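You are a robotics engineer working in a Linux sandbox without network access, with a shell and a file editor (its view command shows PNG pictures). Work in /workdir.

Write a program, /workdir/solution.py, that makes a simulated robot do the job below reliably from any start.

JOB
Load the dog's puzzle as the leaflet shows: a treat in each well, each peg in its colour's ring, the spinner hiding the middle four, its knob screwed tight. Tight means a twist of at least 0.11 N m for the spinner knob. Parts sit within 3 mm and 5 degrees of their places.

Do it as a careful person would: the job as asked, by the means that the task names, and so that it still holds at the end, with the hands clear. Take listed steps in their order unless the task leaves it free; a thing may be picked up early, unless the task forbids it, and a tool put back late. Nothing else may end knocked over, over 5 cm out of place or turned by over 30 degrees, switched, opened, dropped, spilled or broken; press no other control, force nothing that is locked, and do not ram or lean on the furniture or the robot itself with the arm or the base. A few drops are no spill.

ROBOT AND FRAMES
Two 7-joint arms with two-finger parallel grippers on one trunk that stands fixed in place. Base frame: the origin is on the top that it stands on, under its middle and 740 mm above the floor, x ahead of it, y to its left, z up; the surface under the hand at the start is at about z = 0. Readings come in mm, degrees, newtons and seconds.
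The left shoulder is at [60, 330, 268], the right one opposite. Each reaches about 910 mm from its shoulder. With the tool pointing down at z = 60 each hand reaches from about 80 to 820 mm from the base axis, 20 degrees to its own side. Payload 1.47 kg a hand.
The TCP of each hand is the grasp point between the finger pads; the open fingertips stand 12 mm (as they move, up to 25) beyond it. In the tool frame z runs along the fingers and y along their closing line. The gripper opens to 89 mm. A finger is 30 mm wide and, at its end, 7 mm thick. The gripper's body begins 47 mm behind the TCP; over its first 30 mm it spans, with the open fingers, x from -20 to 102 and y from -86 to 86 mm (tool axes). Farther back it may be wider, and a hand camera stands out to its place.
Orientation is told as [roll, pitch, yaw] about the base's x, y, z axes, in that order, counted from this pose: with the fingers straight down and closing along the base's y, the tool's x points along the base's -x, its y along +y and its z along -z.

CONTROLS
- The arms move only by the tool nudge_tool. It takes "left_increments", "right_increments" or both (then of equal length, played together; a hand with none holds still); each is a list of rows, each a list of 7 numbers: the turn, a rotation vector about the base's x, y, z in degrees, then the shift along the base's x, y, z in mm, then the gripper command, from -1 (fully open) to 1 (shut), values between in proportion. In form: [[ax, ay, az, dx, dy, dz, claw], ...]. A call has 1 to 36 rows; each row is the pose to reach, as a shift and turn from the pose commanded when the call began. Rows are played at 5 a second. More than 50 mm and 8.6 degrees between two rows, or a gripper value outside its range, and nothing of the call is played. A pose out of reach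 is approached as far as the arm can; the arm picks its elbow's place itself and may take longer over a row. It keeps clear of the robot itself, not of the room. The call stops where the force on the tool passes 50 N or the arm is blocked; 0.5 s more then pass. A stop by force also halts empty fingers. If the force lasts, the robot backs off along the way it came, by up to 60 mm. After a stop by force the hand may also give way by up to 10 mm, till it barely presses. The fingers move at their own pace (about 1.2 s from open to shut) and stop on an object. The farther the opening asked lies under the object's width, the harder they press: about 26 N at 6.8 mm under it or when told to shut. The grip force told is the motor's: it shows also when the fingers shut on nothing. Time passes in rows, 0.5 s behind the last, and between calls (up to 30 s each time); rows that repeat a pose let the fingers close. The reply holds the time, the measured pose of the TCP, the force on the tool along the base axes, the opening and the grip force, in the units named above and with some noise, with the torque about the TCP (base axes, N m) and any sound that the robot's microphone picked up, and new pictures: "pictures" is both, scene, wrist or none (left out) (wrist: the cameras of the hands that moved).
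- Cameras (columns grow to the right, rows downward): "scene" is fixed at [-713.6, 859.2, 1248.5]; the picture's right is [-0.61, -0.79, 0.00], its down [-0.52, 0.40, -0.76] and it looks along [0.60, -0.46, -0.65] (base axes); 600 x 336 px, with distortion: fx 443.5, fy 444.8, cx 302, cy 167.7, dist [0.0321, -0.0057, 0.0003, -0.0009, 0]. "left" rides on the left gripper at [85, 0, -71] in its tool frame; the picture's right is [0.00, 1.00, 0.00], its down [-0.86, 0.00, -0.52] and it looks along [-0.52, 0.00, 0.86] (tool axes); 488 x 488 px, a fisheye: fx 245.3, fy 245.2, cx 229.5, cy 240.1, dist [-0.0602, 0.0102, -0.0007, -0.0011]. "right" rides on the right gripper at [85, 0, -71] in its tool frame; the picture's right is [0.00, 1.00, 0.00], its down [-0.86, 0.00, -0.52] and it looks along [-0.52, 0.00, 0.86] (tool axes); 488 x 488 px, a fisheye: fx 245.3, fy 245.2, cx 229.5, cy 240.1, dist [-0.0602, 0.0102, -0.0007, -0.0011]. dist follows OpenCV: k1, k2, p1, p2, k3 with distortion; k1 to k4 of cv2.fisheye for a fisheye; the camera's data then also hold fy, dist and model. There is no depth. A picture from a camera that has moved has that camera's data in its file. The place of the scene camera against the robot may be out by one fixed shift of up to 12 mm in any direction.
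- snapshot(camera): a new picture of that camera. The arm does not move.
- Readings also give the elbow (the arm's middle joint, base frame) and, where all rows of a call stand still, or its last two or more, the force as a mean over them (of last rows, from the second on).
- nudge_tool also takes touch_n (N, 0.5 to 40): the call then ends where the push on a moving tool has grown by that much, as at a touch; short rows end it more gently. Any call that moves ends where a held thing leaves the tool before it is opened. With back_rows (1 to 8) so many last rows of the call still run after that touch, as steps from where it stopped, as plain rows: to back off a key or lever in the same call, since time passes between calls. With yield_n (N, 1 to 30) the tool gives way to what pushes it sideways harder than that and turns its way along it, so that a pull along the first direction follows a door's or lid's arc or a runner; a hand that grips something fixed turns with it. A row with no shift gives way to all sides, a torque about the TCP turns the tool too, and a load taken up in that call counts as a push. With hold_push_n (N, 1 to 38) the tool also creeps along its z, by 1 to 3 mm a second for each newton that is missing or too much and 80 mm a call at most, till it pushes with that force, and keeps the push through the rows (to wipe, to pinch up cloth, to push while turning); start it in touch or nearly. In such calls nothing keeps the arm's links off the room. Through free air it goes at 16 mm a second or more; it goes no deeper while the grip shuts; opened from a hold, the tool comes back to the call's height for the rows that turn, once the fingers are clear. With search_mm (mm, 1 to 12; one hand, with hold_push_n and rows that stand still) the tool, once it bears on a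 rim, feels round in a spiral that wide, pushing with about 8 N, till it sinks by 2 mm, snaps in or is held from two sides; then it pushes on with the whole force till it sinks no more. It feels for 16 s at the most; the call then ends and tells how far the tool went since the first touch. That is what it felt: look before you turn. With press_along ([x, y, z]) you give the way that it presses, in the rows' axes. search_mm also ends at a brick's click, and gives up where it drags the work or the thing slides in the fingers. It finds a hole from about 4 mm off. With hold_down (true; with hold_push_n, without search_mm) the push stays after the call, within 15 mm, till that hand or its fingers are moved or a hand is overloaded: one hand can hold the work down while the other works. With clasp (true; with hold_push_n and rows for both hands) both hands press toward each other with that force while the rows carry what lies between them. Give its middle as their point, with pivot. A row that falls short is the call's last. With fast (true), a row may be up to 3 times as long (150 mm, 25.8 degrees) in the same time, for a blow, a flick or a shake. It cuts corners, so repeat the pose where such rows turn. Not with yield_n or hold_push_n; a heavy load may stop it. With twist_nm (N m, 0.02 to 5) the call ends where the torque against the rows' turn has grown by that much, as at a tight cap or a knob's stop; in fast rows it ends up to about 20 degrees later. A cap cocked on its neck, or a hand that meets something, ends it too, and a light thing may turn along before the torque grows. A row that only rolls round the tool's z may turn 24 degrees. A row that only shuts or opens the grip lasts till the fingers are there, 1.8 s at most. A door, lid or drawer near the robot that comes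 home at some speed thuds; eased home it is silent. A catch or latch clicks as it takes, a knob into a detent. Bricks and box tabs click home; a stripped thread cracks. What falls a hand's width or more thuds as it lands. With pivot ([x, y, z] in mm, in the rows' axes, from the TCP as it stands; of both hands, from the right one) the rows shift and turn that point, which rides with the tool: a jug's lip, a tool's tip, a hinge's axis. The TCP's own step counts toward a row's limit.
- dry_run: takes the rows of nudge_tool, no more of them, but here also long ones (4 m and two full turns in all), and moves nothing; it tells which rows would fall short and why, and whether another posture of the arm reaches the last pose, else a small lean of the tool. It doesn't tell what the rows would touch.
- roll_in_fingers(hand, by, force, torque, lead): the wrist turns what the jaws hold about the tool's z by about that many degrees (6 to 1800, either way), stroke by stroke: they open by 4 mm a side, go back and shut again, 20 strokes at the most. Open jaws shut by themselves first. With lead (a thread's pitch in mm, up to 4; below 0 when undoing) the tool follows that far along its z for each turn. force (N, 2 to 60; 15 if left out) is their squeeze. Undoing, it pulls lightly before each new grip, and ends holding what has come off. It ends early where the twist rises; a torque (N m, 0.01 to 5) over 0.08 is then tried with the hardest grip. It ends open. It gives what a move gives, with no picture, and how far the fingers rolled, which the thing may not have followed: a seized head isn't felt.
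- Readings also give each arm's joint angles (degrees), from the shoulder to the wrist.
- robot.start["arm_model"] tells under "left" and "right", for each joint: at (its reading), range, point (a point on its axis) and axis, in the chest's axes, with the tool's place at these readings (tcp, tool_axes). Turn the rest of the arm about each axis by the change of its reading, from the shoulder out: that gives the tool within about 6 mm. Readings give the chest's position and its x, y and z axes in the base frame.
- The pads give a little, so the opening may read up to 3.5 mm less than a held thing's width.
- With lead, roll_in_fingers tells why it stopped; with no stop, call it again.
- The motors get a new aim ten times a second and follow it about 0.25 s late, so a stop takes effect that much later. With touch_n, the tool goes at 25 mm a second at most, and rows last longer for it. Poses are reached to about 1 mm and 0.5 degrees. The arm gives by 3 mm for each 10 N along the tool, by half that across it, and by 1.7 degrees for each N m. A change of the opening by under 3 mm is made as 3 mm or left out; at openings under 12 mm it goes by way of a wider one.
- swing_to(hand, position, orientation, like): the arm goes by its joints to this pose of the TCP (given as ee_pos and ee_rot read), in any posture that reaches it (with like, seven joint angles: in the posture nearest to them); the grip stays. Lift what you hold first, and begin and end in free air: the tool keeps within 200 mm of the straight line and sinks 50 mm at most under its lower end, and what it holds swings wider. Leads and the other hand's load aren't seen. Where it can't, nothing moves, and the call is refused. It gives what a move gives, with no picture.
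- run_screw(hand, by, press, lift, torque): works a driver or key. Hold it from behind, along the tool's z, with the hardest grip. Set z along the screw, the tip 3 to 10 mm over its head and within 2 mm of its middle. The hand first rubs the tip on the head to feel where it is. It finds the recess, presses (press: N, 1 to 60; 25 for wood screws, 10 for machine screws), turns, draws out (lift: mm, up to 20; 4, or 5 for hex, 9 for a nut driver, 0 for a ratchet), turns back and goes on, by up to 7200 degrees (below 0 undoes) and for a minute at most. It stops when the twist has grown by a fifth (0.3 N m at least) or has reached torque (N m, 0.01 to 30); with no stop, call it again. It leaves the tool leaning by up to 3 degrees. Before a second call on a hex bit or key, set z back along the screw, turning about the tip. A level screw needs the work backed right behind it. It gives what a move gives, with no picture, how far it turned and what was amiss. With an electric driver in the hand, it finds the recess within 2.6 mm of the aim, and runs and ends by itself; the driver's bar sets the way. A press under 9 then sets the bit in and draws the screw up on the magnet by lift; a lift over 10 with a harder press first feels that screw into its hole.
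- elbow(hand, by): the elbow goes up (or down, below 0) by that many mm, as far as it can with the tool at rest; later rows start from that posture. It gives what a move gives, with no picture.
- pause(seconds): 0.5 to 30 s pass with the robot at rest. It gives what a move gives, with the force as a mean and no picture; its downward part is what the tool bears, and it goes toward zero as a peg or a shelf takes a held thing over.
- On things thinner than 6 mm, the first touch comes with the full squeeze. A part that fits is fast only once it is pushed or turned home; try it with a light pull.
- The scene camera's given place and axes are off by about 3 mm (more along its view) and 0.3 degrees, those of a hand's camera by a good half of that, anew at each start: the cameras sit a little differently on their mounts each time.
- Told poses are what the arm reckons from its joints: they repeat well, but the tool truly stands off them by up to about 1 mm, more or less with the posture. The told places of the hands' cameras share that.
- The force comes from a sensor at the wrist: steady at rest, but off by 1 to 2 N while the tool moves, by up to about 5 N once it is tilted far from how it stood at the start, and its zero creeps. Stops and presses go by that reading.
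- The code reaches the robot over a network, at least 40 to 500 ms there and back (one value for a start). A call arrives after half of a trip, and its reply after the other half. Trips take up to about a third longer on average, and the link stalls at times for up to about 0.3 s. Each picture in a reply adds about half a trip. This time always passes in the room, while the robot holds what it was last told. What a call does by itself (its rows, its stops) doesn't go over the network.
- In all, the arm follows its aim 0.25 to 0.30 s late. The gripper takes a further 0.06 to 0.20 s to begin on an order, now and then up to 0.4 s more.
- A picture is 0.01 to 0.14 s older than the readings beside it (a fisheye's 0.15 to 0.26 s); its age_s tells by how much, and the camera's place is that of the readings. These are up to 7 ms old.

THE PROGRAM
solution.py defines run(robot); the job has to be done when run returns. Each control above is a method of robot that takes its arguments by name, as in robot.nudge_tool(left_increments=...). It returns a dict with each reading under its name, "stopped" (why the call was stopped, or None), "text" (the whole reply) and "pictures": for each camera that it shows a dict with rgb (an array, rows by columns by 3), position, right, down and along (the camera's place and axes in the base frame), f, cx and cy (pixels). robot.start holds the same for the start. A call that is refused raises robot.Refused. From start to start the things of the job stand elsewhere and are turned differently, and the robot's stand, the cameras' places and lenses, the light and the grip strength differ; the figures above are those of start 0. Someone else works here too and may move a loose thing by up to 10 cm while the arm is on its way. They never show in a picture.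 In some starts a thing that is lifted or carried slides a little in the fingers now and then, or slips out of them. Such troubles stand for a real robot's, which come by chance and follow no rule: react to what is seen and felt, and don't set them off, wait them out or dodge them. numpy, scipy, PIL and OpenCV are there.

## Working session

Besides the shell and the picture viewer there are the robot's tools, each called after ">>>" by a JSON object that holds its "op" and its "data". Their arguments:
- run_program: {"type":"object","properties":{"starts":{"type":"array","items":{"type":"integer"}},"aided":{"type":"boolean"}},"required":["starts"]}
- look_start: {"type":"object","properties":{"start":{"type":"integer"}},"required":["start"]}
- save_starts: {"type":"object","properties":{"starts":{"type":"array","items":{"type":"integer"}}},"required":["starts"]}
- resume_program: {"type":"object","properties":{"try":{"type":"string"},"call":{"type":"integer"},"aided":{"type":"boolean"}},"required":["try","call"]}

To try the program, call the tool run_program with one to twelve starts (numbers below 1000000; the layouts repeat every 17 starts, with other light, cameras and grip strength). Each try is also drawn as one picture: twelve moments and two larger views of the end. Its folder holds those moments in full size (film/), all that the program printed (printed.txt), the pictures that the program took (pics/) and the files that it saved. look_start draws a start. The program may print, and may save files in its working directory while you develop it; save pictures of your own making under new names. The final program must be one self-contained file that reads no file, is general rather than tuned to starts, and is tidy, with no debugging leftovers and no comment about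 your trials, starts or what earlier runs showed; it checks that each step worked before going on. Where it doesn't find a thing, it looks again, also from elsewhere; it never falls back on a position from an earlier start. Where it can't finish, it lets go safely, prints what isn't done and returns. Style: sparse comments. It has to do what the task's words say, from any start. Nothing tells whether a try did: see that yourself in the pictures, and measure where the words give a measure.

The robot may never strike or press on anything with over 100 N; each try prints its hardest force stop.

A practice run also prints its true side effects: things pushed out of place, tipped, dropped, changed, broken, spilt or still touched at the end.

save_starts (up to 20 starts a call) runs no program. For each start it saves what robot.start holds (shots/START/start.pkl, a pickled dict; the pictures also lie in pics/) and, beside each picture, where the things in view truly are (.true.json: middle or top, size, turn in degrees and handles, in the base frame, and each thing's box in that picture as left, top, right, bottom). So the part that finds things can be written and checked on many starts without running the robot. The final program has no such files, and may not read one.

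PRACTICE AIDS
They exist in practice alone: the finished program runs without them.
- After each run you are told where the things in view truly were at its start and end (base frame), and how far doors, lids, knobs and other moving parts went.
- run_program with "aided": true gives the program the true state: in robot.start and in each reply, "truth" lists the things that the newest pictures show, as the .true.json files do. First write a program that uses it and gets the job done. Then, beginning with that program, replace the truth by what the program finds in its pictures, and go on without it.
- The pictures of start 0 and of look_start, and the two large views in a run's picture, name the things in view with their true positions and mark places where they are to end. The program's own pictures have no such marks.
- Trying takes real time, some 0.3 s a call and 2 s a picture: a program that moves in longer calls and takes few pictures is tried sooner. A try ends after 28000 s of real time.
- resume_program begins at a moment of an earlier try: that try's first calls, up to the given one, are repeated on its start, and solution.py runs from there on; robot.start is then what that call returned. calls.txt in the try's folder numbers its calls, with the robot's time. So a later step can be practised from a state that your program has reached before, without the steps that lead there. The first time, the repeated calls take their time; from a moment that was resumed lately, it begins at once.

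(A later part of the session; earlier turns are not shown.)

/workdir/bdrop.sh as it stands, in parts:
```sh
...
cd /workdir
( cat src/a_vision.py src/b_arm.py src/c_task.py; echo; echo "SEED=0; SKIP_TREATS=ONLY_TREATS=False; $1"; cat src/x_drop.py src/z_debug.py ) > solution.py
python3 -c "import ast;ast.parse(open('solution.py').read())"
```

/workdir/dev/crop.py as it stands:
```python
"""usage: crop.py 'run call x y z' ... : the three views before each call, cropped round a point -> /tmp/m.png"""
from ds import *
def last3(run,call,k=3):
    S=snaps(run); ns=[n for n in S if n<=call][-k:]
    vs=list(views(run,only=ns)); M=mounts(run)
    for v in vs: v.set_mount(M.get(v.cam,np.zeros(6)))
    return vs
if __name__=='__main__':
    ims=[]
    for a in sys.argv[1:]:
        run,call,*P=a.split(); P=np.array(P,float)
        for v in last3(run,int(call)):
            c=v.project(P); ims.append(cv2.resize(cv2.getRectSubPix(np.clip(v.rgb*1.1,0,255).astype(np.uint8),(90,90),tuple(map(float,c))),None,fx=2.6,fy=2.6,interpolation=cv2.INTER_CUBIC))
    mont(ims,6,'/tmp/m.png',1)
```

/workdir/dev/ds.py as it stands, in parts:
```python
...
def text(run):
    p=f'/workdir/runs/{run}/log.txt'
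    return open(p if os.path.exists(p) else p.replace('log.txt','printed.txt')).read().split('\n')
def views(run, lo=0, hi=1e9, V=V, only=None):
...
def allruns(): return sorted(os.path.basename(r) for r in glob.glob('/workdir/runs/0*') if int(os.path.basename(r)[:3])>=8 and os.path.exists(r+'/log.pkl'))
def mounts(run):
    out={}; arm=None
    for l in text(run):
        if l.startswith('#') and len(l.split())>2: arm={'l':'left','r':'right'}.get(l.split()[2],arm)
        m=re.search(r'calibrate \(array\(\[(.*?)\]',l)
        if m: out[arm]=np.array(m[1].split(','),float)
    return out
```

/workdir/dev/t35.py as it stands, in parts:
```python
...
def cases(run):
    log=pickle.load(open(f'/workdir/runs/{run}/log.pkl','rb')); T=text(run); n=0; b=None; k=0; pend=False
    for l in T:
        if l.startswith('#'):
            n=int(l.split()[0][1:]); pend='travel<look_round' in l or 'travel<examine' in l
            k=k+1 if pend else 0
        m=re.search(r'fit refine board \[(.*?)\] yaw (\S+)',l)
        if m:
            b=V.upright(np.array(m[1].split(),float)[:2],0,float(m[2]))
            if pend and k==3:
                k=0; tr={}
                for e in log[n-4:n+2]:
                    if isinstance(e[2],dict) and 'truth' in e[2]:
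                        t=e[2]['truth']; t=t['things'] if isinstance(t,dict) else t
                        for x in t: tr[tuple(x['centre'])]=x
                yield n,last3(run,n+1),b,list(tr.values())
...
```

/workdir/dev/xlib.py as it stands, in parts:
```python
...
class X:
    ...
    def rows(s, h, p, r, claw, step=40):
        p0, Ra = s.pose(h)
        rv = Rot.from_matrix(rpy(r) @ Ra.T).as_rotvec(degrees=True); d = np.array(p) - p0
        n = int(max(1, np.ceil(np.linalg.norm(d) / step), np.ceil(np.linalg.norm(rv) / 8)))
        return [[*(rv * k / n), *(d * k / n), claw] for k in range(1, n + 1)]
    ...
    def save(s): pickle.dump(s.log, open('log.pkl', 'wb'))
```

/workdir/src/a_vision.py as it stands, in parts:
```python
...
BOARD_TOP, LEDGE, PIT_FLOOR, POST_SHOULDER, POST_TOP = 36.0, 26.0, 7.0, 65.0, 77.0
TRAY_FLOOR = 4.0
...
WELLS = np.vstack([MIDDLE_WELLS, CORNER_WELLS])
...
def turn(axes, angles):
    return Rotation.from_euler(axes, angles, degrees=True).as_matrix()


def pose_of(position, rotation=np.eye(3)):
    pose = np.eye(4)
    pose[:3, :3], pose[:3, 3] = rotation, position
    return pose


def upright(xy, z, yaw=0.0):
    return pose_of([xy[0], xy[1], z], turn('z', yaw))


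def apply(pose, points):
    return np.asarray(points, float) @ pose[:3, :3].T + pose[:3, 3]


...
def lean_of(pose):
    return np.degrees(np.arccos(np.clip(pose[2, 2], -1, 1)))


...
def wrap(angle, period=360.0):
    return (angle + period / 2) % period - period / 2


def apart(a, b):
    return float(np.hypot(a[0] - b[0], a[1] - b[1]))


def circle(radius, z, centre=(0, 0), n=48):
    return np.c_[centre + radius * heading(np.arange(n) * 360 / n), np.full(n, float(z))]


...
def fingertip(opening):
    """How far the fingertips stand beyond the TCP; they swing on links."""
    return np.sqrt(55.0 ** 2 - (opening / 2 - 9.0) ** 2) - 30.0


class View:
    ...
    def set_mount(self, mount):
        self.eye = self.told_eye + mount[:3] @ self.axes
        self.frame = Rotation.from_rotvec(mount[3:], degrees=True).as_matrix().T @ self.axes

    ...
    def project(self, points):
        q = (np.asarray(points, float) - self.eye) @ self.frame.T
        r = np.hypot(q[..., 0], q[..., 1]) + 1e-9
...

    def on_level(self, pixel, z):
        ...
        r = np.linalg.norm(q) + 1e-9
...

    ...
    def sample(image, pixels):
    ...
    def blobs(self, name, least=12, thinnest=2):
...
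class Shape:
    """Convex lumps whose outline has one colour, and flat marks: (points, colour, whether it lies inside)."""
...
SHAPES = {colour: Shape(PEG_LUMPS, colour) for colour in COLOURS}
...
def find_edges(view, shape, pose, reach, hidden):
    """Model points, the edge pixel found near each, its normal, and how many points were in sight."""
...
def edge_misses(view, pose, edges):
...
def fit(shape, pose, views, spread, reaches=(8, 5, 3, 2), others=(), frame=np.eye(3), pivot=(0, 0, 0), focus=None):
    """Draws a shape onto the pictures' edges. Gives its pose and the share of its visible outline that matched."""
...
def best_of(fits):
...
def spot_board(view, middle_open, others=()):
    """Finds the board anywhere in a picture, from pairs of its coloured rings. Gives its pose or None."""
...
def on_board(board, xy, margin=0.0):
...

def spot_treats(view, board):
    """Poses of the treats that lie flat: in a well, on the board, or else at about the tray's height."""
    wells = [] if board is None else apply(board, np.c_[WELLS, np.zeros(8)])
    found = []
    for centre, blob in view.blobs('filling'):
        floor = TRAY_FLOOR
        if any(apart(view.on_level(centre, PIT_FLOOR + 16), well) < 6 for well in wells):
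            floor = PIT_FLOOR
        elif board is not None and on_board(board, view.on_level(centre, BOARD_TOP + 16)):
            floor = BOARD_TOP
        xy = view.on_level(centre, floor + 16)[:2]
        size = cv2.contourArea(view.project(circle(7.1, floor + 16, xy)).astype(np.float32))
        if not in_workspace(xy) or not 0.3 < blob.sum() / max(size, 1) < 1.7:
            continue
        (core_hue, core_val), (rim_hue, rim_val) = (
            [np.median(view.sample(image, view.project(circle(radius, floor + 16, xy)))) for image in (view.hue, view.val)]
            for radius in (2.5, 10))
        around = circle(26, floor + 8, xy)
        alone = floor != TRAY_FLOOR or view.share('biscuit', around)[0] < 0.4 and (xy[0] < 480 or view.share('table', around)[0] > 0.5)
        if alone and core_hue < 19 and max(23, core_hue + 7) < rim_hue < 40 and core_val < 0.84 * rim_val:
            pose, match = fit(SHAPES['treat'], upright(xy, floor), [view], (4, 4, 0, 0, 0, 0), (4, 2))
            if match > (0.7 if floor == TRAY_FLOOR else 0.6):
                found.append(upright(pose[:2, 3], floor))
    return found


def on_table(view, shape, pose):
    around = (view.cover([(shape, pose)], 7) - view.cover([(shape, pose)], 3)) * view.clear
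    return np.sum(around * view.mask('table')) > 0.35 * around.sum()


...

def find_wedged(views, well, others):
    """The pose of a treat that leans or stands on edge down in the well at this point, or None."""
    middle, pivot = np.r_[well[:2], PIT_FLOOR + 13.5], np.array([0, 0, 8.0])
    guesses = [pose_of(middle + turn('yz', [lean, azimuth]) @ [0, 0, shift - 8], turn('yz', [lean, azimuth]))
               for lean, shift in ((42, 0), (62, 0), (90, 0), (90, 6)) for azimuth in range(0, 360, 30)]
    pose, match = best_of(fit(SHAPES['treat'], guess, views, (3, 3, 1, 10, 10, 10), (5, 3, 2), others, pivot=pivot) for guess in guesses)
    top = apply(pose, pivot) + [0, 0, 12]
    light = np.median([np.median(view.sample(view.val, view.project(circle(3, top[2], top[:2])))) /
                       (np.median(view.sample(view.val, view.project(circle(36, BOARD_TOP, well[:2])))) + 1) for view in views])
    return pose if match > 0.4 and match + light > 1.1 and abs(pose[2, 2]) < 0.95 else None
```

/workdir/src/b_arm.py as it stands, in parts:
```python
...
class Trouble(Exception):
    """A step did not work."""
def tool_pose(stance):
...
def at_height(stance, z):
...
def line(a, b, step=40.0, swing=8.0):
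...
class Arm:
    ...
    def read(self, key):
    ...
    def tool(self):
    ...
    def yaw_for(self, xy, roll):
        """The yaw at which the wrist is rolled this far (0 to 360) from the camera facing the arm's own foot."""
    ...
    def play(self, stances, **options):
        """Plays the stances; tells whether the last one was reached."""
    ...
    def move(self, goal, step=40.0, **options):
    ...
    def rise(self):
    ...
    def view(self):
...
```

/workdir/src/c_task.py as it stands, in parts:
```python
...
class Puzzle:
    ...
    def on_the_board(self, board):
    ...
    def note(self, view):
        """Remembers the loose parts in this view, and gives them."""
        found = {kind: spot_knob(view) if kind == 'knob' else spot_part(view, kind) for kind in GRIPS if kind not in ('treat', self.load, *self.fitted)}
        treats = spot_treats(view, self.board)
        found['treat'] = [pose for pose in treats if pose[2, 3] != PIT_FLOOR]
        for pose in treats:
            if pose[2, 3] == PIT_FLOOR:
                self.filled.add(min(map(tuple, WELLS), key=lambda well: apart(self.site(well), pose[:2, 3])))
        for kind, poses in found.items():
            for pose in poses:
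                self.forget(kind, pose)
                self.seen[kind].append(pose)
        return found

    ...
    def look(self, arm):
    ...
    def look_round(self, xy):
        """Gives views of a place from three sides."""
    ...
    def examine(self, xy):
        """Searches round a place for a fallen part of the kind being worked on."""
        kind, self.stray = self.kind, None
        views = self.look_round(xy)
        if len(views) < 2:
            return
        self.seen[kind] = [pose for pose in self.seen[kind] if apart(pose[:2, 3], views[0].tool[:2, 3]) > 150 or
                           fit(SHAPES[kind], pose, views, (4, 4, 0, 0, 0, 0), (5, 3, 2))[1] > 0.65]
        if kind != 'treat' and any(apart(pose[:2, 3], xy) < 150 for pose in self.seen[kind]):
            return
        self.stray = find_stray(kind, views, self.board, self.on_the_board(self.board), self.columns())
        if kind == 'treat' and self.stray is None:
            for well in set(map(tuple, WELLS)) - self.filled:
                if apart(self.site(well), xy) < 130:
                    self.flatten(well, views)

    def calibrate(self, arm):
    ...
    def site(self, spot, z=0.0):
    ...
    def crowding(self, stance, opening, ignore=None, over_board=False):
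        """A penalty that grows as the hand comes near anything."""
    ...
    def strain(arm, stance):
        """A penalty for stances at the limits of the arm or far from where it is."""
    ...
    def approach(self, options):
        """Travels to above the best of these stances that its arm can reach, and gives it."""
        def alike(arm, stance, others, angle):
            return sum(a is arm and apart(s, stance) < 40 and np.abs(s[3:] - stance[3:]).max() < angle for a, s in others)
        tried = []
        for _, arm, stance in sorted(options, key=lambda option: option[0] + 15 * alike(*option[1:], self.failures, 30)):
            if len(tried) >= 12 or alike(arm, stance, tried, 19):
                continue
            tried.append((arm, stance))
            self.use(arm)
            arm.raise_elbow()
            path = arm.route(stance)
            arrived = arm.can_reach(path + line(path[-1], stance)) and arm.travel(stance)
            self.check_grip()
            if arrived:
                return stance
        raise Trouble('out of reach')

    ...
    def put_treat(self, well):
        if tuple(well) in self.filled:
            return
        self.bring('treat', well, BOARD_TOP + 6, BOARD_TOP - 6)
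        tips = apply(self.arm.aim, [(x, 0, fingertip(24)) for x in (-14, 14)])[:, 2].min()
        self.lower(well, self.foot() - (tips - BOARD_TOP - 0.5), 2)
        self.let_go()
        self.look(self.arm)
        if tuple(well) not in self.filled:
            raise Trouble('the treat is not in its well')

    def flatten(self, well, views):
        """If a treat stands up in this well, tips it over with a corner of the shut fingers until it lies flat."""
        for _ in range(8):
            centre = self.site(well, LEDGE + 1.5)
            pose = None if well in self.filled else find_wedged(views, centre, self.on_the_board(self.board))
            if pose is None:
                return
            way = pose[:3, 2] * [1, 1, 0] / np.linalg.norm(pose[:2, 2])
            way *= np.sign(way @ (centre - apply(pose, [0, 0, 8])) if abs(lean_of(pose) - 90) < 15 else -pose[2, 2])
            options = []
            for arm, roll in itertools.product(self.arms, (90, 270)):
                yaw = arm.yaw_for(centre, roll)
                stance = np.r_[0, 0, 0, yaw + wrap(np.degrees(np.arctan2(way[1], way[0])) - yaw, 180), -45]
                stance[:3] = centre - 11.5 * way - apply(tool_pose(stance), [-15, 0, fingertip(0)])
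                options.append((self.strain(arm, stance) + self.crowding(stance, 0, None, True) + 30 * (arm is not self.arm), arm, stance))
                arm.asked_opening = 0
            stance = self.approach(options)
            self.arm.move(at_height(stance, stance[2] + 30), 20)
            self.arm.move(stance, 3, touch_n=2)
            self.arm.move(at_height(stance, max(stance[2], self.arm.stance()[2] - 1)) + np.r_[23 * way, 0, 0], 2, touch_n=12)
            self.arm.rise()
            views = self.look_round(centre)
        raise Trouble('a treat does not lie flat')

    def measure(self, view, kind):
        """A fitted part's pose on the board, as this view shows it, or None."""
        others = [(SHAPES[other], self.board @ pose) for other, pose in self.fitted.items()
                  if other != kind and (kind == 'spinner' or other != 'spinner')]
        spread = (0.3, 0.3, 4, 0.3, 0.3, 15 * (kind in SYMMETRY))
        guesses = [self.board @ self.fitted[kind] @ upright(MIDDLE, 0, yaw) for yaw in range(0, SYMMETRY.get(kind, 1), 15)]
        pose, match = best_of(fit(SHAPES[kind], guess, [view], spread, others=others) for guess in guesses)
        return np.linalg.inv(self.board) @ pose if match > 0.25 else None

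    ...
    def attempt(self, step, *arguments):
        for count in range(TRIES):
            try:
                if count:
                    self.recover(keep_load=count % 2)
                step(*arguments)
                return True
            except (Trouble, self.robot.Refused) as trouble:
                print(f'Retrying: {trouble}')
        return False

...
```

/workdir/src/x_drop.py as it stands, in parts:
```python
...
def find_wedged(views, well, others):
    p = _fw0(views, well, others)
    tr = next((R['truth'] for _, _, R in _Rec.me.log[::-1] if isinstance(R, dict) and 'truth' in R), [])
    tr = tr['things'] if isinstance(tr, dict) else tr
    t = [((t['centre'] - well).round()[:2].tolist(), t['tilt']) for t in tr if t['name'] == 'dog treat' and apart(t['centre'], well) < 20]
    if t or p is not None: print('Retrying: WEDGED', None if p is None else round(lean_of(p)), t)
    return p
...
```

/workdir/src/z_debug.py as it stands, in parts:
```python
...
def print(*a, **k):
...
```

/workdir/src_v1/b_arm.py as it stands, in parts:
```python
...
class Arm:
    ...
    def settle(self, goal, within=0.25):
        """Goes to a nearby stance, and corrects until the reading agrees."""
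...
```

```bash
cd /workdir/dev; cat > t36.py <<'E'
# flat test on every near view, against the truth
from crop import *
sh=V.SHAPES['treat']; mk=V.Shape(marks=[(V.circle(7.1,16,n=32),'filling',True)]); rows=[]
for run in sys.argv[1:]:
    log=pickle.load(open(f'/workdir/runs/{run}/log.pkl','rb')); M=mounts(run); B={}; n=0
    for l in text(run):
        if l.startswith('#'): n=int(l.split()[0][1:])
        m=re.search(r'fit refine board \[(.*?)\] yaw (\S+)',l)
        if m: B[n+1]=V.upright(np.array(m[1].split(),float)[:2],0,float(m[2]))
    for v in views(run,only=list(B)):
        v.set_mount(M.get(v.cam,np.zeros(6))); t=log[v.n][2].get('truth',[]); t=t['things'] if isinstance(t,dict) else t
        wells=V.apply(B[v.n],np.c_[V.WELLS,np.zeros(8)])
        for centre,blob in v.blobs('filling'):
            xy=v.on_level(centre,23)[:2]; w=min(wells,key=lambda w:V.apart(w,xy))
            x=[x for x in t if x['name']=='dog treat' and V.apart(x['centre'],w)<18]
            if V.apart(w,xy)>6 or len(x)!=1: continue
            p,m=V.fit(sh,V.upright(xy,7),[v],(4,4,0,0,0,0),(4,2))
            p2,m2=V.fit(mk,V.upright(xy,7),[v],(4,4,0,0,0,0),(4,2))
            e=V.find_edges(v,mk,p2,2,np.zeros(v.clear.shape)); r=V.edge_misses(v,p2,e)
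            size=cv2.contourArea(v.project(V.circle(7.1,23,xy)).astype(np.float32))
            rows.append((min(x[0]['tilt'],180-x[0]['tilt']),m,m2,np.sqrt(np.mean(r**2)) if len(r) else 9,V.apart(p[:2,3],w),V.apart(v.eye,w),blob.sum()/size,V.apart(p[:2,3],p2[:2,3])))
R=np.array(rows); np.save('/tmp/R.npy',R)
np.set_printoptions(suppress=True,precision=2,linewidth=150)
F=R[R[:,0]<5]; L=R[R[:,0]>=5]; print(len(F),len(L))
print(np.percentile(F[F[:,5]<110],[1,5,25,50,75,95,99],axis=0)); print(L[L[:,1]>0.5])
E
python3 t36.py 015_start4 015_start5 013_start3 013_start2
```

```text
747 160
[[  0.     0.44   0.24   0.06   0.13   6.69   0.5    0.01]
 [  0.     0.6    1.     0.07   0.33   9.67   0.92   0.02]
 [  0.     0.72   1.     0.08   1.15  45.35   0.96   0.06]
 [  0.     0.77   1.     0.1    2.62  72.24   0.99   0.1 ]
 [  0.     0.8    1.     0.13   4.41  87.84   1.02   0.15]
 [  0.     0.86   1.     0.2    4.97 104.85   1.06   0.26]
 [  0.     0.88   1.     0.77   5.35 108.4    1.08   0.61]]
[[ 46.     0.69   1.     0.28   1.57  82.9    0.96   0.13]
 [ 46.     0.55   0.59   0.61   4.14  59.15   0.69   0.24]
 [ 46.     0.58   0.56   0.7    4.28  44.42   0.68   0.38]
 [ 59.     0.51   0.78   0.61   4.58 101.1    0.91   1.  ]
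 [ 46.     0.54   0.5    0.87   1.23  58.37   0.75   0.86]
 [ 46.     0.65   1.     0.53   1.32 101.83   1.     0.03]
 [ 46.     0.7    1.     0.37   1.24  88.38   0.94   0.1 ]
 [ 46.     0.69   1.     0.4    1.16  90.1    0.96   0.12]
 [ 45.     0.72   1.     0.36   1.26  89.91   0.99   0.13]
 [ 45.     0.67   1.     0.34   1.13  89.76   0.97   0.15]
 [ 45.     0.61   1.     0.38   1.15  90.76   0.97   0.09]
 [ 45.     0.66   1.     0.38   1.16  89.67   0.97   0.03]
 [ 45.     0.52   0.97   0.71   1.99 103.86   0.96   0.55]
 [ 45.     0.58   0.81   0.72   4.41  80.18   0.72   0.39]
 [ 45.     0.61   1.     0.66   1.92  85.89   0.93   0.24]
 [ 45.     0.64   0.94   0.7    1.84  85.86   0.91   0.16]
 [ 35.     0.59   0.94   0.81   2.35  84.69   0.97   0.29]
 [ 45.     0.58   0.78   0.7    4.38  79.27   0.73   0.53]
 [ 35.     0.62   0.94   0.63   1.35  82.53   1.     0.44]
 [ 45.     0.51   0.69   0.47   2.89 164.86   1.23   0.22]
 [ 35.     0.58   0.81   0.53   4.1   70.23   0.73   0.15]
 [ 45.     0.57   0.53   0.85   3.82  30.93   0.69   0.24]
 [ 45.     0.54   0.62   0.56   1.83  72.17   0.72   0.6 ]
 [ 45.     0.59   0.62   0.66   1.41  52.39   0.79   1.06]
 [ 47.     0.57   0.94   0.71   2.84 100.05   0.96   0.17]
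 [ 51.     0.72   1.     0.57   2.09  86.59   1.09   0.14]
 [ 40.     0.64   1.     0.48   4.34  87.78   1.07   0.12]
 [ 40.     0.68   0.97   0.73   0.99 103.63   1.07   0.17]
 [ 40.     0.61   1.     0.57   3.98 112.05   1.14   0.49]
 [ 51.     0.54   0.81   0.9    5.41 110.09   0.9    0.35]
 [ 51.     0.52   0.72   0.66   5.35 115.57   0.99   0.45]
 [ 51.     0.57   0.94   0.77   2.96  76.59   0.99   0.65]
 [ 58.     0.55   0.69   0.59   3.98  81.89   0.96   0.15]
 [ 51.     0.53   0.66   0.73   5.5  114.21   0.98   0.5 ]
 [ 51.     0.52   0.91   0.77   2.92  76.9    0.99   0.64]
 [ 41.     0.56   0.62   0.89   3.24  87.34   0.9    0.91]
 [ 41.     0.56   1.     0.56   1.81 106.22   1.1    0.49]
 [ 41.     0.59   0.81   0.56   0.4  126.24   1.14   0.4 ]
 [ 41.     0.71   0.66   0.63   4.34  59.7    0.74   0.63]
 [ 40.     0.66   0.88   0.53   4.14  40.07   0.67   0.24]
 [ 40.     0.68   0.97   0.65   1.51  43.04   0.86   0.15]
 [ 40.     0.55   0.66   0.7    3.97  28.04   0.68   0.03]
 [ 40.     0.59   0.69   0.67   5.08  69.26   0.66   0.37]
 [ 40.     0.51   0.47   0.58   1.37  14.01   0.72   2.05]
 [ 40.     0.55   0.75   0.67   6.28 139.4    0.79   0.75]
 [ 40.     0.51   0.72   0.75   3.28  58.8    0.59   0.08]
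 [ 39.     0.55   0.62   0.63   4.58  65.6    0.68   0.3 ]
 [ 39.     0.68   1.     0.55   2.39 102.84   1.18   0.28]
 [ 39.     0.51   0.72   0.54   3.47 224.06   1.18   0.22]
 [ 39.     0.59   0.94   0.71   1.33 115.71   1.22   0.84]
 [ 39.     0.56   0.94   0.72   1.33 115.32   1.2    0.83]]
```

```bash
cd /workdir; for r in 015_start4 015_start5; do grep -E "WEDGED|move<flatten.*touch_n" runs/$r/log.txt | sed 's/move<flatten[^ ]*//; s/Retrying: //; s/ r\[.*\] F/ F/; s/ T.*J3=[-0-9.]*//; s/stopped in //; s/(left hand.*//; s/(right hand.*//;s/ t[0-9.]* [lr] *{.touch_n.: [0-9]*}//; s/stops so.*//' | paste - - - | cut -c1-190; done
```

```text
WEDGED 90 [([-8.0, -2.0], 90)]	#41 p[295.2, -51.6, 61.6] F[0.2, -0.2, 0.7] row 10 	#42 p[316.2, -57.0, 59.9] F[0.3, 0.1, -0.1] 
WEDGED 92 [([-7.0, 2.0], 90)]	#53 p[282.6, -47.3, 60.5] F[-0.3, -0.4, 0.4] row 11 	#54 p[303.5, -54.2, 59.2] F[-0.6, 0.2, -0.3] 
WEDGED 56 [([-0.0, 2.0], 58)]	#91 p[362.2, -67.5, 55.8] F[0.4, -0.1, 0.0] row 10 	#92 p[372.9, -48.0, 54.9] F[0.6, 0.0, -0.6] 
WEDGED 57 [([-4.0, -4.0], 59)]	#130 p[374.2, 19.3, 55.3] F[-0.6, -0.3, -0.6] 	#131 p[376.9, 9.0, 55.8] F[-0.4, -0.3, -0.6] row 10 
WEDGED 80 [([-3.0, 5.0], 90)]	#169 p[314.2, 29.8, 59.4] F[0.0, 0.2, -0.5] row 10 	#170 p[311.4, 13.7, 63.0] F[-0.1, 0.4, 1.6] row 11 
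WEDGED 78 [([-4.0, -0.0], 90)]	#181 p[314.2, 29.5, 55.6] F[0.0, -0.1, -0.5]  	#182 p[312.2, 19.6, 56.8] F[0.0, 0.2, 1.0] row 10 
WEDGED 93 [([-5.0, -8.0], 90)]	#193 p[310.8, 6.7, 60.7] F[-0.2, -0.6, 0.0] row 11 	#194 p[308.9, 30.1, 59.4] F[0.2, -0.8, -0.8]  
WEDGED 91 [([-5.0, -8.0], 90)]	#205 p[302.4, -4.1, 60.6] F[-1.2, -0.7, 0.2] row 11 	#206 p[311.7, 16.1, 59.8] F[-0.9, -0.9, -0.5]  
WEDGED 96 [([-5.0, -8.0], 90)]	#218 p[308.9, 7.4, 60.8] F[-0.1, -1.0, -0.6] row 10 	#219 p[316.0, 28.4, 59.5] F[0.4, -1.1, -0.9]  
WEDGED 57 [([-4.0, -1.0], 122)]	#230 p[309.4, 6.9, 55.4] F[-0.1, -0.8, -0.3]  	#231 p[313.2, 30.1, 55.3] F[0.0, -0.9, -0.8]  
WEDGED 57 [([2.0, 0.0], 58)]	#268 p[214.0, -55.5, 55.2] F[0.1, -1.0, -0.2]  	#269 p[221.1, -64.0, 55.8] F[-1.1, 0.0, 0.8] row 10 
WEDGED 37 [([2.0, -4.0], 39)]	#281 p[205.3, -45.8, 54.5] F[-0.1, -0.6, -0.8]  	#282 p[213.7, -55.4, 56.2] F[-1.4, 0.9, 2.8] row 10 
WEDGED 85 [([-1.0, -1.0], 90)]	#40 p[297.0, 44.5, 56.3] F[0.3, -0.5, 0.4] row 11 	#41 p[293.1, 57.8, 57.3] F[-0.8, -2.0, 1.4] row 10 
WEDGED 99 [([-2.0, 10.0], 90)]	#53 p[295.9, 55.9, 60.0] F[-0.3, 0.1, 1.1] row 11 	#54 p[294.2, 34.1, 58.8] F[0.1, 0.4, -0.2] 
WEDGED 98 [([-2.0, 10.0], 90)]	#66 p[295.7, 68.7, 60.1] F[-0.1, 0.0, 0.4] row 11 	#67 p[295.0, 46.4, 59.2] F[0.2, 0.1, 0.4] 
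WEDGED 59 [([-2.0, 2.0], 122)]	#78 p[294.8, 56.6, 55.6] F[0.1, 0.5, 0.0] 	#79 p[295.5, 33.5, 55.0] F[0.2, 0.5, -0.2] 
WEDGED 44 [([-3.0, 4.0], 47)]	#119 p[360.1, 40.6, 55.6] F[-0.1, -1.4, 0.8] 	#120 p[360.5, 43.7, 56.9] F[-0.6, -0.7, 3.2] row 6 
WEDGED 44 [([-2.0, 3.0], 47)]	#131 p[356.0, 29.5, 55.4] F[0.0, 0.0, -0.4] 	#132 p[362.8, 51.7, 55.0] F[0.0, -0.1, -0.4] 
WEDGED 51 [([-3.0, -2.0], 60)]	#211 p[297.9, 121.9, 55.3] F[-0.2, 0.5, 0.4] row 10 	#212 p[298.2, 120.8, 55.5] F[0.1, 0.3, -0.2] row 5 
WEDGED 61 [([-2.0, -1.0], 60)]	#229 p[299.5, 120.2, 54.9] F[-0.5, -0.8, 0.3] 	#230 p[300.3, 117.8, 56.1] F[-0.7, -0.8, 0.7] row 5 
WEDGED 60 [([-3.0, -4.0], 60)]	#250 p[299.6, 122.4, 55.2] F[-0.3, -0.6, 0.2] 	#251 p[301.9, 116.2, 56.7] F[-0.5, -0.6, 0.5] row 7 
WEDGED 46 [([-0.0, -4.0], 49)]	#262 p[295.7, 133.3, 54.9] F[-0.2, -0.5, 0.7] 	#263 p[304.7, 112.0, 55.2] F[-0.2, -0.2, 0.6] 
WEDGED 85 [([1.0, 0.0], 90)]	#309 p[213.9, 31.0, 56.0] F[-0.2, -0.5, 0.2] 	#310 p[218.0, 41.4, 57.4] F[-1.0, -1.7, 2.4] row 10 
WEDGED 88 [([4.0, 6.0], 90)]	#323 p[223.2, 54.5, 60.6] F[-0.1, -0.4, 0.3] row 10 	#324 p[214.2, 33.3, 59.9] F[-0.1, -0.3, -0.1] 
WEDGED 74 [([-4.0, 2.0], 90)]	#367 p[445.3, 14.7, 55.5] F[0.0, -0.3, 0.0] 	#368 p[433.7, 24.3, 60.5] F[9.8, -3.1, 4.4] 
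WEDGED 84 [([2.0, 3.0], 90)]	#379 p[447.4, 17.0, 56.1] F[0.4, -0.2, 0.0] 	#380 p[433.0, 19.3, 61.6] F[1.9, -0.5, 1.1] row 12 
WEDGED 80 [([-0.0, 3.0], 90)]	#391 p[423.9, 17.6, 55.9] F[0.0, -0.2, -0.4] row 11 	#392 p[433.6, 17.1, 56.1] F[-0.8, 0.1, 0.2] row 10 
WEDGED 93 [([9.0, 3.0], 90)]	#403 p[447.3, 16.2, 60.1] F[-0.1, 0.0, 0.2] row 11 	#404 p[424.3, 19.5, 58.7] F[0.3, -0.1, -0.3] 
WEDGED 90 [([3.0, -6.0], 90)]	#494 p[233.4, 126.4, 60.5] F[-0.5, -2.1, 3.0] row 11 	#495 p[223.4, 148.5, 58.7] F[-0.4, -1.4, 0.8] 
WEDGED 55 [([0.0, 1.0], 58)]	#506 p[232.2, 126.4, 54.7] F[-0.3, -1.4, 0.7] 	#507 p[228.7, 135.2, 55.3] F[-0.3, -1.1, 0.4] row 9 
```

```bash
cd /workdir; python3 - <<'E'
p='src/c_task.py'; s=open(p).read()
def rep(a,b,cnt=1):
    global s
    assert s.count(a)==cnt,(a,s.count(a))
    s=s.replace(a,b)
def between(a,b,new):
    global s
    i=s.index(a); j=s.index(b,i) if b else len(s)
    s=s[:i]+new+s[j:]
between("        treats = spot_treats(view","        for kind, poses in found.items()","        found['treat'] = spot_treats(view, self.board)\n")
rep("""        if kind == 'treat' and self.stray is None:
            for well in set(map(tuple, WELLS)) - self.filled:
                if apart(self.site(well), xy) < 130:
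                    self.flatten(well, views)
""","""        if kind == 'treat' and self.stray is None:
            for well in set(map(tuple, WELLS)) - self.filled:
                if apart(self.site(well), xy) < 140:
                    self.settle(well, views)
""")
between("    def flatten(self","    def measure(self",'''    def settle(self, well, views):
        """Finds out whether this well holds a treat, and tips it over until it lies flat."""
        for _ in range(10):
            centre = self.site(well)[:2]
            pose = find_in_well(views, centre, self.on_the_board(self.board))
            if pose is None:
                return
            if lean_of(pose) == 0:
                return self.filled.add(well)
            self.tip_over(pose, centre)
            views = self.look_round(centre)
        raise Trouble('a treat does not lie flat')

    def tip_over(self, pose, centre):
        """Pushes high up on the face of a treat in a well, with a corner of the shut fingers."""
        normal, inward = pose[:3, 2], np.r_[centre - apply(pose, [0, 0, 8])[:2], 0]
        normal = normal * np.sign(normal[2] if abs(normal[2]) > 0.25 else -normal @ inward)
        way = -normal[:2] / np.linalg.norm(normal[:2])
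        spot = apply(pose, [0, 0, 8]) + 8 * normal + 9 * np.r_[way * normal[2], np.linalg.norm(normal[:2])]
        start, end = (np.r_[centre + way * np.clip(way @ (p[:2] - centre), -11.5, 11.5), max(p[2], LEDGE + 1.5)]
                      for p in (spot + 9 * normal, spot - 24 * normal))
        options = []
        for arm, roll in itertools.product(self.arms, (90, 270)):
            yaw = arm.yaw_for(centre, roll)
            stance = np.r_[0, 0, 0, yaw + wrap(np.degrees(np.arctan2(way[1], way[0])) - yaw, 180), -45]
            stance[:3] = start - apply(tool_pose(stance), [-15, 0, fingertip(0)])
            options.append((self.strain(arm, stance) + self.crowding(stance, 0, None, True) + 30 * (arm is not self.arm), arm, stance))
            arm.asked_opening = 0
        stance = self.approach(options)
        arm, goal = self.arm, stance + np.r_[end - start, 0, 0]
        arm.move(at_height(stance, stance[2] + 25), 20)
        if not arm.move(stance, 3, touch_n=2):
            # The corner has landed on the treat, and drags it over by its top.
            stance[2] = arm.stance()[2] - 1.2
            goal[2] = min(goal[2], stance[2]) if abs(normal[2]) > 0.25 else stance[2] - 1
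        arm.play([stance] + line(stance, goal, 1.0), touch_n=12)
        arm.rise()

''')
rep("""        self.look(self.arm)
        if tuple(well) not in self.filled:
            raise Trouble('the treat is not in its well')
""","""        if not lies_flat(self.look(self.arm), self.site(well)):
            raise Trouble('the treat is not seen flat in its well')
        self.filled.add(tuple(well))
""")
rep("""            if len(tried) >= 12 or alike(arm, stance, tried, 19):""","""            if sum(a is arm for a, _ in tried) >= 9 or alike(arm, stance, tried, 19):""")
open(p,'w').write(s)

p='src/a_vision.py'; s=open(p).read()
between("def spot_treats","        xy = view.on_level(centre, floor + 16)[:2]",'''def spot_treats(view, board):
    """Poses of the loose treats that lie flat: on the board, or else at about the tray's height."""
    wells = [] if board is None else apply(board, np.c_[WELLS, np.zeros(8)])
    found = []
    for centre, blob in view.blobs('filling'):
        if any(apart(view.on_level(centre, PIT_FLOOR + 16), well) < 10 for well in wells):
            continue
        floor = BOARD_TOP if board is not None and on_board(board, view.on_level(centre, BOARD_TOP + 16)) else TRAY_FLOOR
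''')
rep("if match > (0.7 if floor == TRAY_FLOOR else 0.6):","if match > 0.7:")
rep("def on_table(view",'''def lies_flat(view, well):
    """Tells whether the filling of a treat in the well at this point is seen as a level circle."""
    shape = Shape(marks=SHAPES['treat'].marks[1:])
    pose, match = fit(shape, upright(well, PIT_FLOOR), [view], (4, 4, 0, 0, 0, 0))
    misses = edge_misses(view, pose, find_edges(view, shape, pose, 2, np.zeros(view.clear.shape)))
    return match > 0.9 and np.mean(misses ** 2) < 0.06 and apart(pose[:2, 3], well) < 6.5


def on_table(view''')
between("def find_wedged",None,'''def find_in_well(views, well, others):
    """The pose of the treat that lies, leans or stands on edge in the well at this point, or None."""
    shape, pivot = SHAPES['treat'], np.array([0, 0, 8.0])
    flat, flat_match = fit(shape, upright(well, PIT_FLOOR), views, (4, 4, 0, 0, 0, 0), others=others)
    guesses = [pose_of(np.r_[well, PIT_FLOOR + 13.5] + turn('yz', [lean, azimuth]) @ [0, 0, shift - 8], turn('yz', [lean, azimuth]))
               for lean, shift in ((42, 0), (62, 0), (90, 0), (90, 6)) for azimuth in range(0, 360, 30)]
    pose, match = best_of(fit(shape, guess, views, (3, 3, 1, 10, 10, 10), (5, 3, 2), others, pivot=pivot) for guess in guesses)
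    if flat_match > 0.5 and (flat_match > match - 0.05 or abs(pose[2, 2]) > 0.92):
        return upright(flat[:2, 3], PIT_FLOOR)
    # A treat on edge shows little outline, but catches more light than the bottom of the well.
    top = apply(pose, pivot) + [0, 0, 12]
    light = np.median([np.median(view.sample(view.val, view.project(circle(3, top[2], top[:2])))) /
                       (np.median(view.sample(view.val, view.project(circle(36, BOARD_TOP, well)))) + 1) for view in views])
    return pose if match > 0.4 and match + light > 1.1 else None
''')
open(p,'w').write(s)
p='src/x_drop.py'; s=open(p).read()
s=s.replace('find_wedged','find_in_well').replace("(t['centre'] - well).round()[:2]","(t['centre'][:2] - well).round()")
open(p,'w').write(s)
p='src/z_debug.py'; s=open(p).read()
s=s.replace('find_wedged','find_in_well')
open(p,'w').write(s)
E
cat > dev/t37.py <<'E'
from t35 import *
from collections import Counter
C=Counter()
for run in sys.argv[1:]:
    done=set()
    for n,vs,b,tr in cases(run):
        for w in V.apply(b,np.c_[V.WELLS,np.full(8,20.5)]):
            d=V.apart(w,vs[-1].tool[:2,3])
            if d>140: continue
            t=[min(x['tilt'],180-x['tilt']) for x in tr if x['name']=='dog treat' and V.apart(x['centre'],w)<20]
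            key=(tuple((w/10).round()),tuple(t),round(d/50))
            if key in done or len(t)>1: continue
            done.add(key)
            p=V.find_in_well(vs,w[:2],[(V.POST,b)])
            a='empty' if not t else 'flat' if t[0]<5 else 'askew'; r='empty' if p is None else 'flat' if V.lean_of(p)==0 else 'askew'
            C[a,r]+=1
            if a!=r: print(run,n,round(d),t,r)
print(C)
E
cat > dev/t38.py <<'E'
from crop import *
ok=tot=0
for run in allruns():
    if int(run[:3])>10: continue
    ns=[int(l.split()[0][1:])+1 for l in text(run) if 'rise<let_go<put_treat' in l]; M=mounts(run)
    for v in views(run,only=ns):
        v.set_mount(M.get(v.cam,np.zeros(6))); b=V.spot_board(v,True)
        if b is None: b=V.spot_board(v,False)
        if b is None: continue
        w=min(V.apply(b,np.c_[V.WELLS,np.zeros(8)]),key=lambda w:V.apart(w,v.tool[:2,3]))
        r=V.lies_flat(v,w); ok+=r; tot+=1
        if not r: print(run,v.n,end='; ')
print(ok,tot)
E
cd dev; python3 t38.py & python3 t37.py 015_start4 015_start5 013_start3 013_start2; wait
```

```text
010_start18 177; 010_start18 195; 010_start22 29; 010_start22 184; 204 208
Counter({('empty', 'empty'): 54, ('flat', 'flat'): 50, ('askew', 'askew'): 36})
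```

```bash
cd /workdir; ls; cat build.sh; cat bdrop.sh; wc -l src/*.py
```

```text
bdrop.sh
build.sh
dev
pics
runs
shots
solution.py
src
src_v1
src_v2
src_v3
start0
#!/bin/bash
cd /workdir
cat src/a_vision.py src/b_arm.py src/c_task.py > solution.py
[ "$1" = final ] || cat src/z_debug.py >> solution.py
python3 -c "import ast;ast.parse(open('solution.py').read())"
#!/bin/bash
# usage: bdrop.sh 'python settings'
cd /workdir
( cat src/a_vision.py src/b_arm.py src/c_task.py; echo; echo "SEED=0; SKIP_TREATS=ONLY_TREATS=False; $1"; cat src/x_drop.py src/z_debug.py ) > solution.py
python3 -c "import ast;ast.parse(open('solution.py').read())"
  557 src/a_vision.py
  159 src/b_arm.py
  672 src/c_task.py
   23 src/x_carry.py
   65 src/x_drop.py
   58 src/z_debug.py
 1534 total
```

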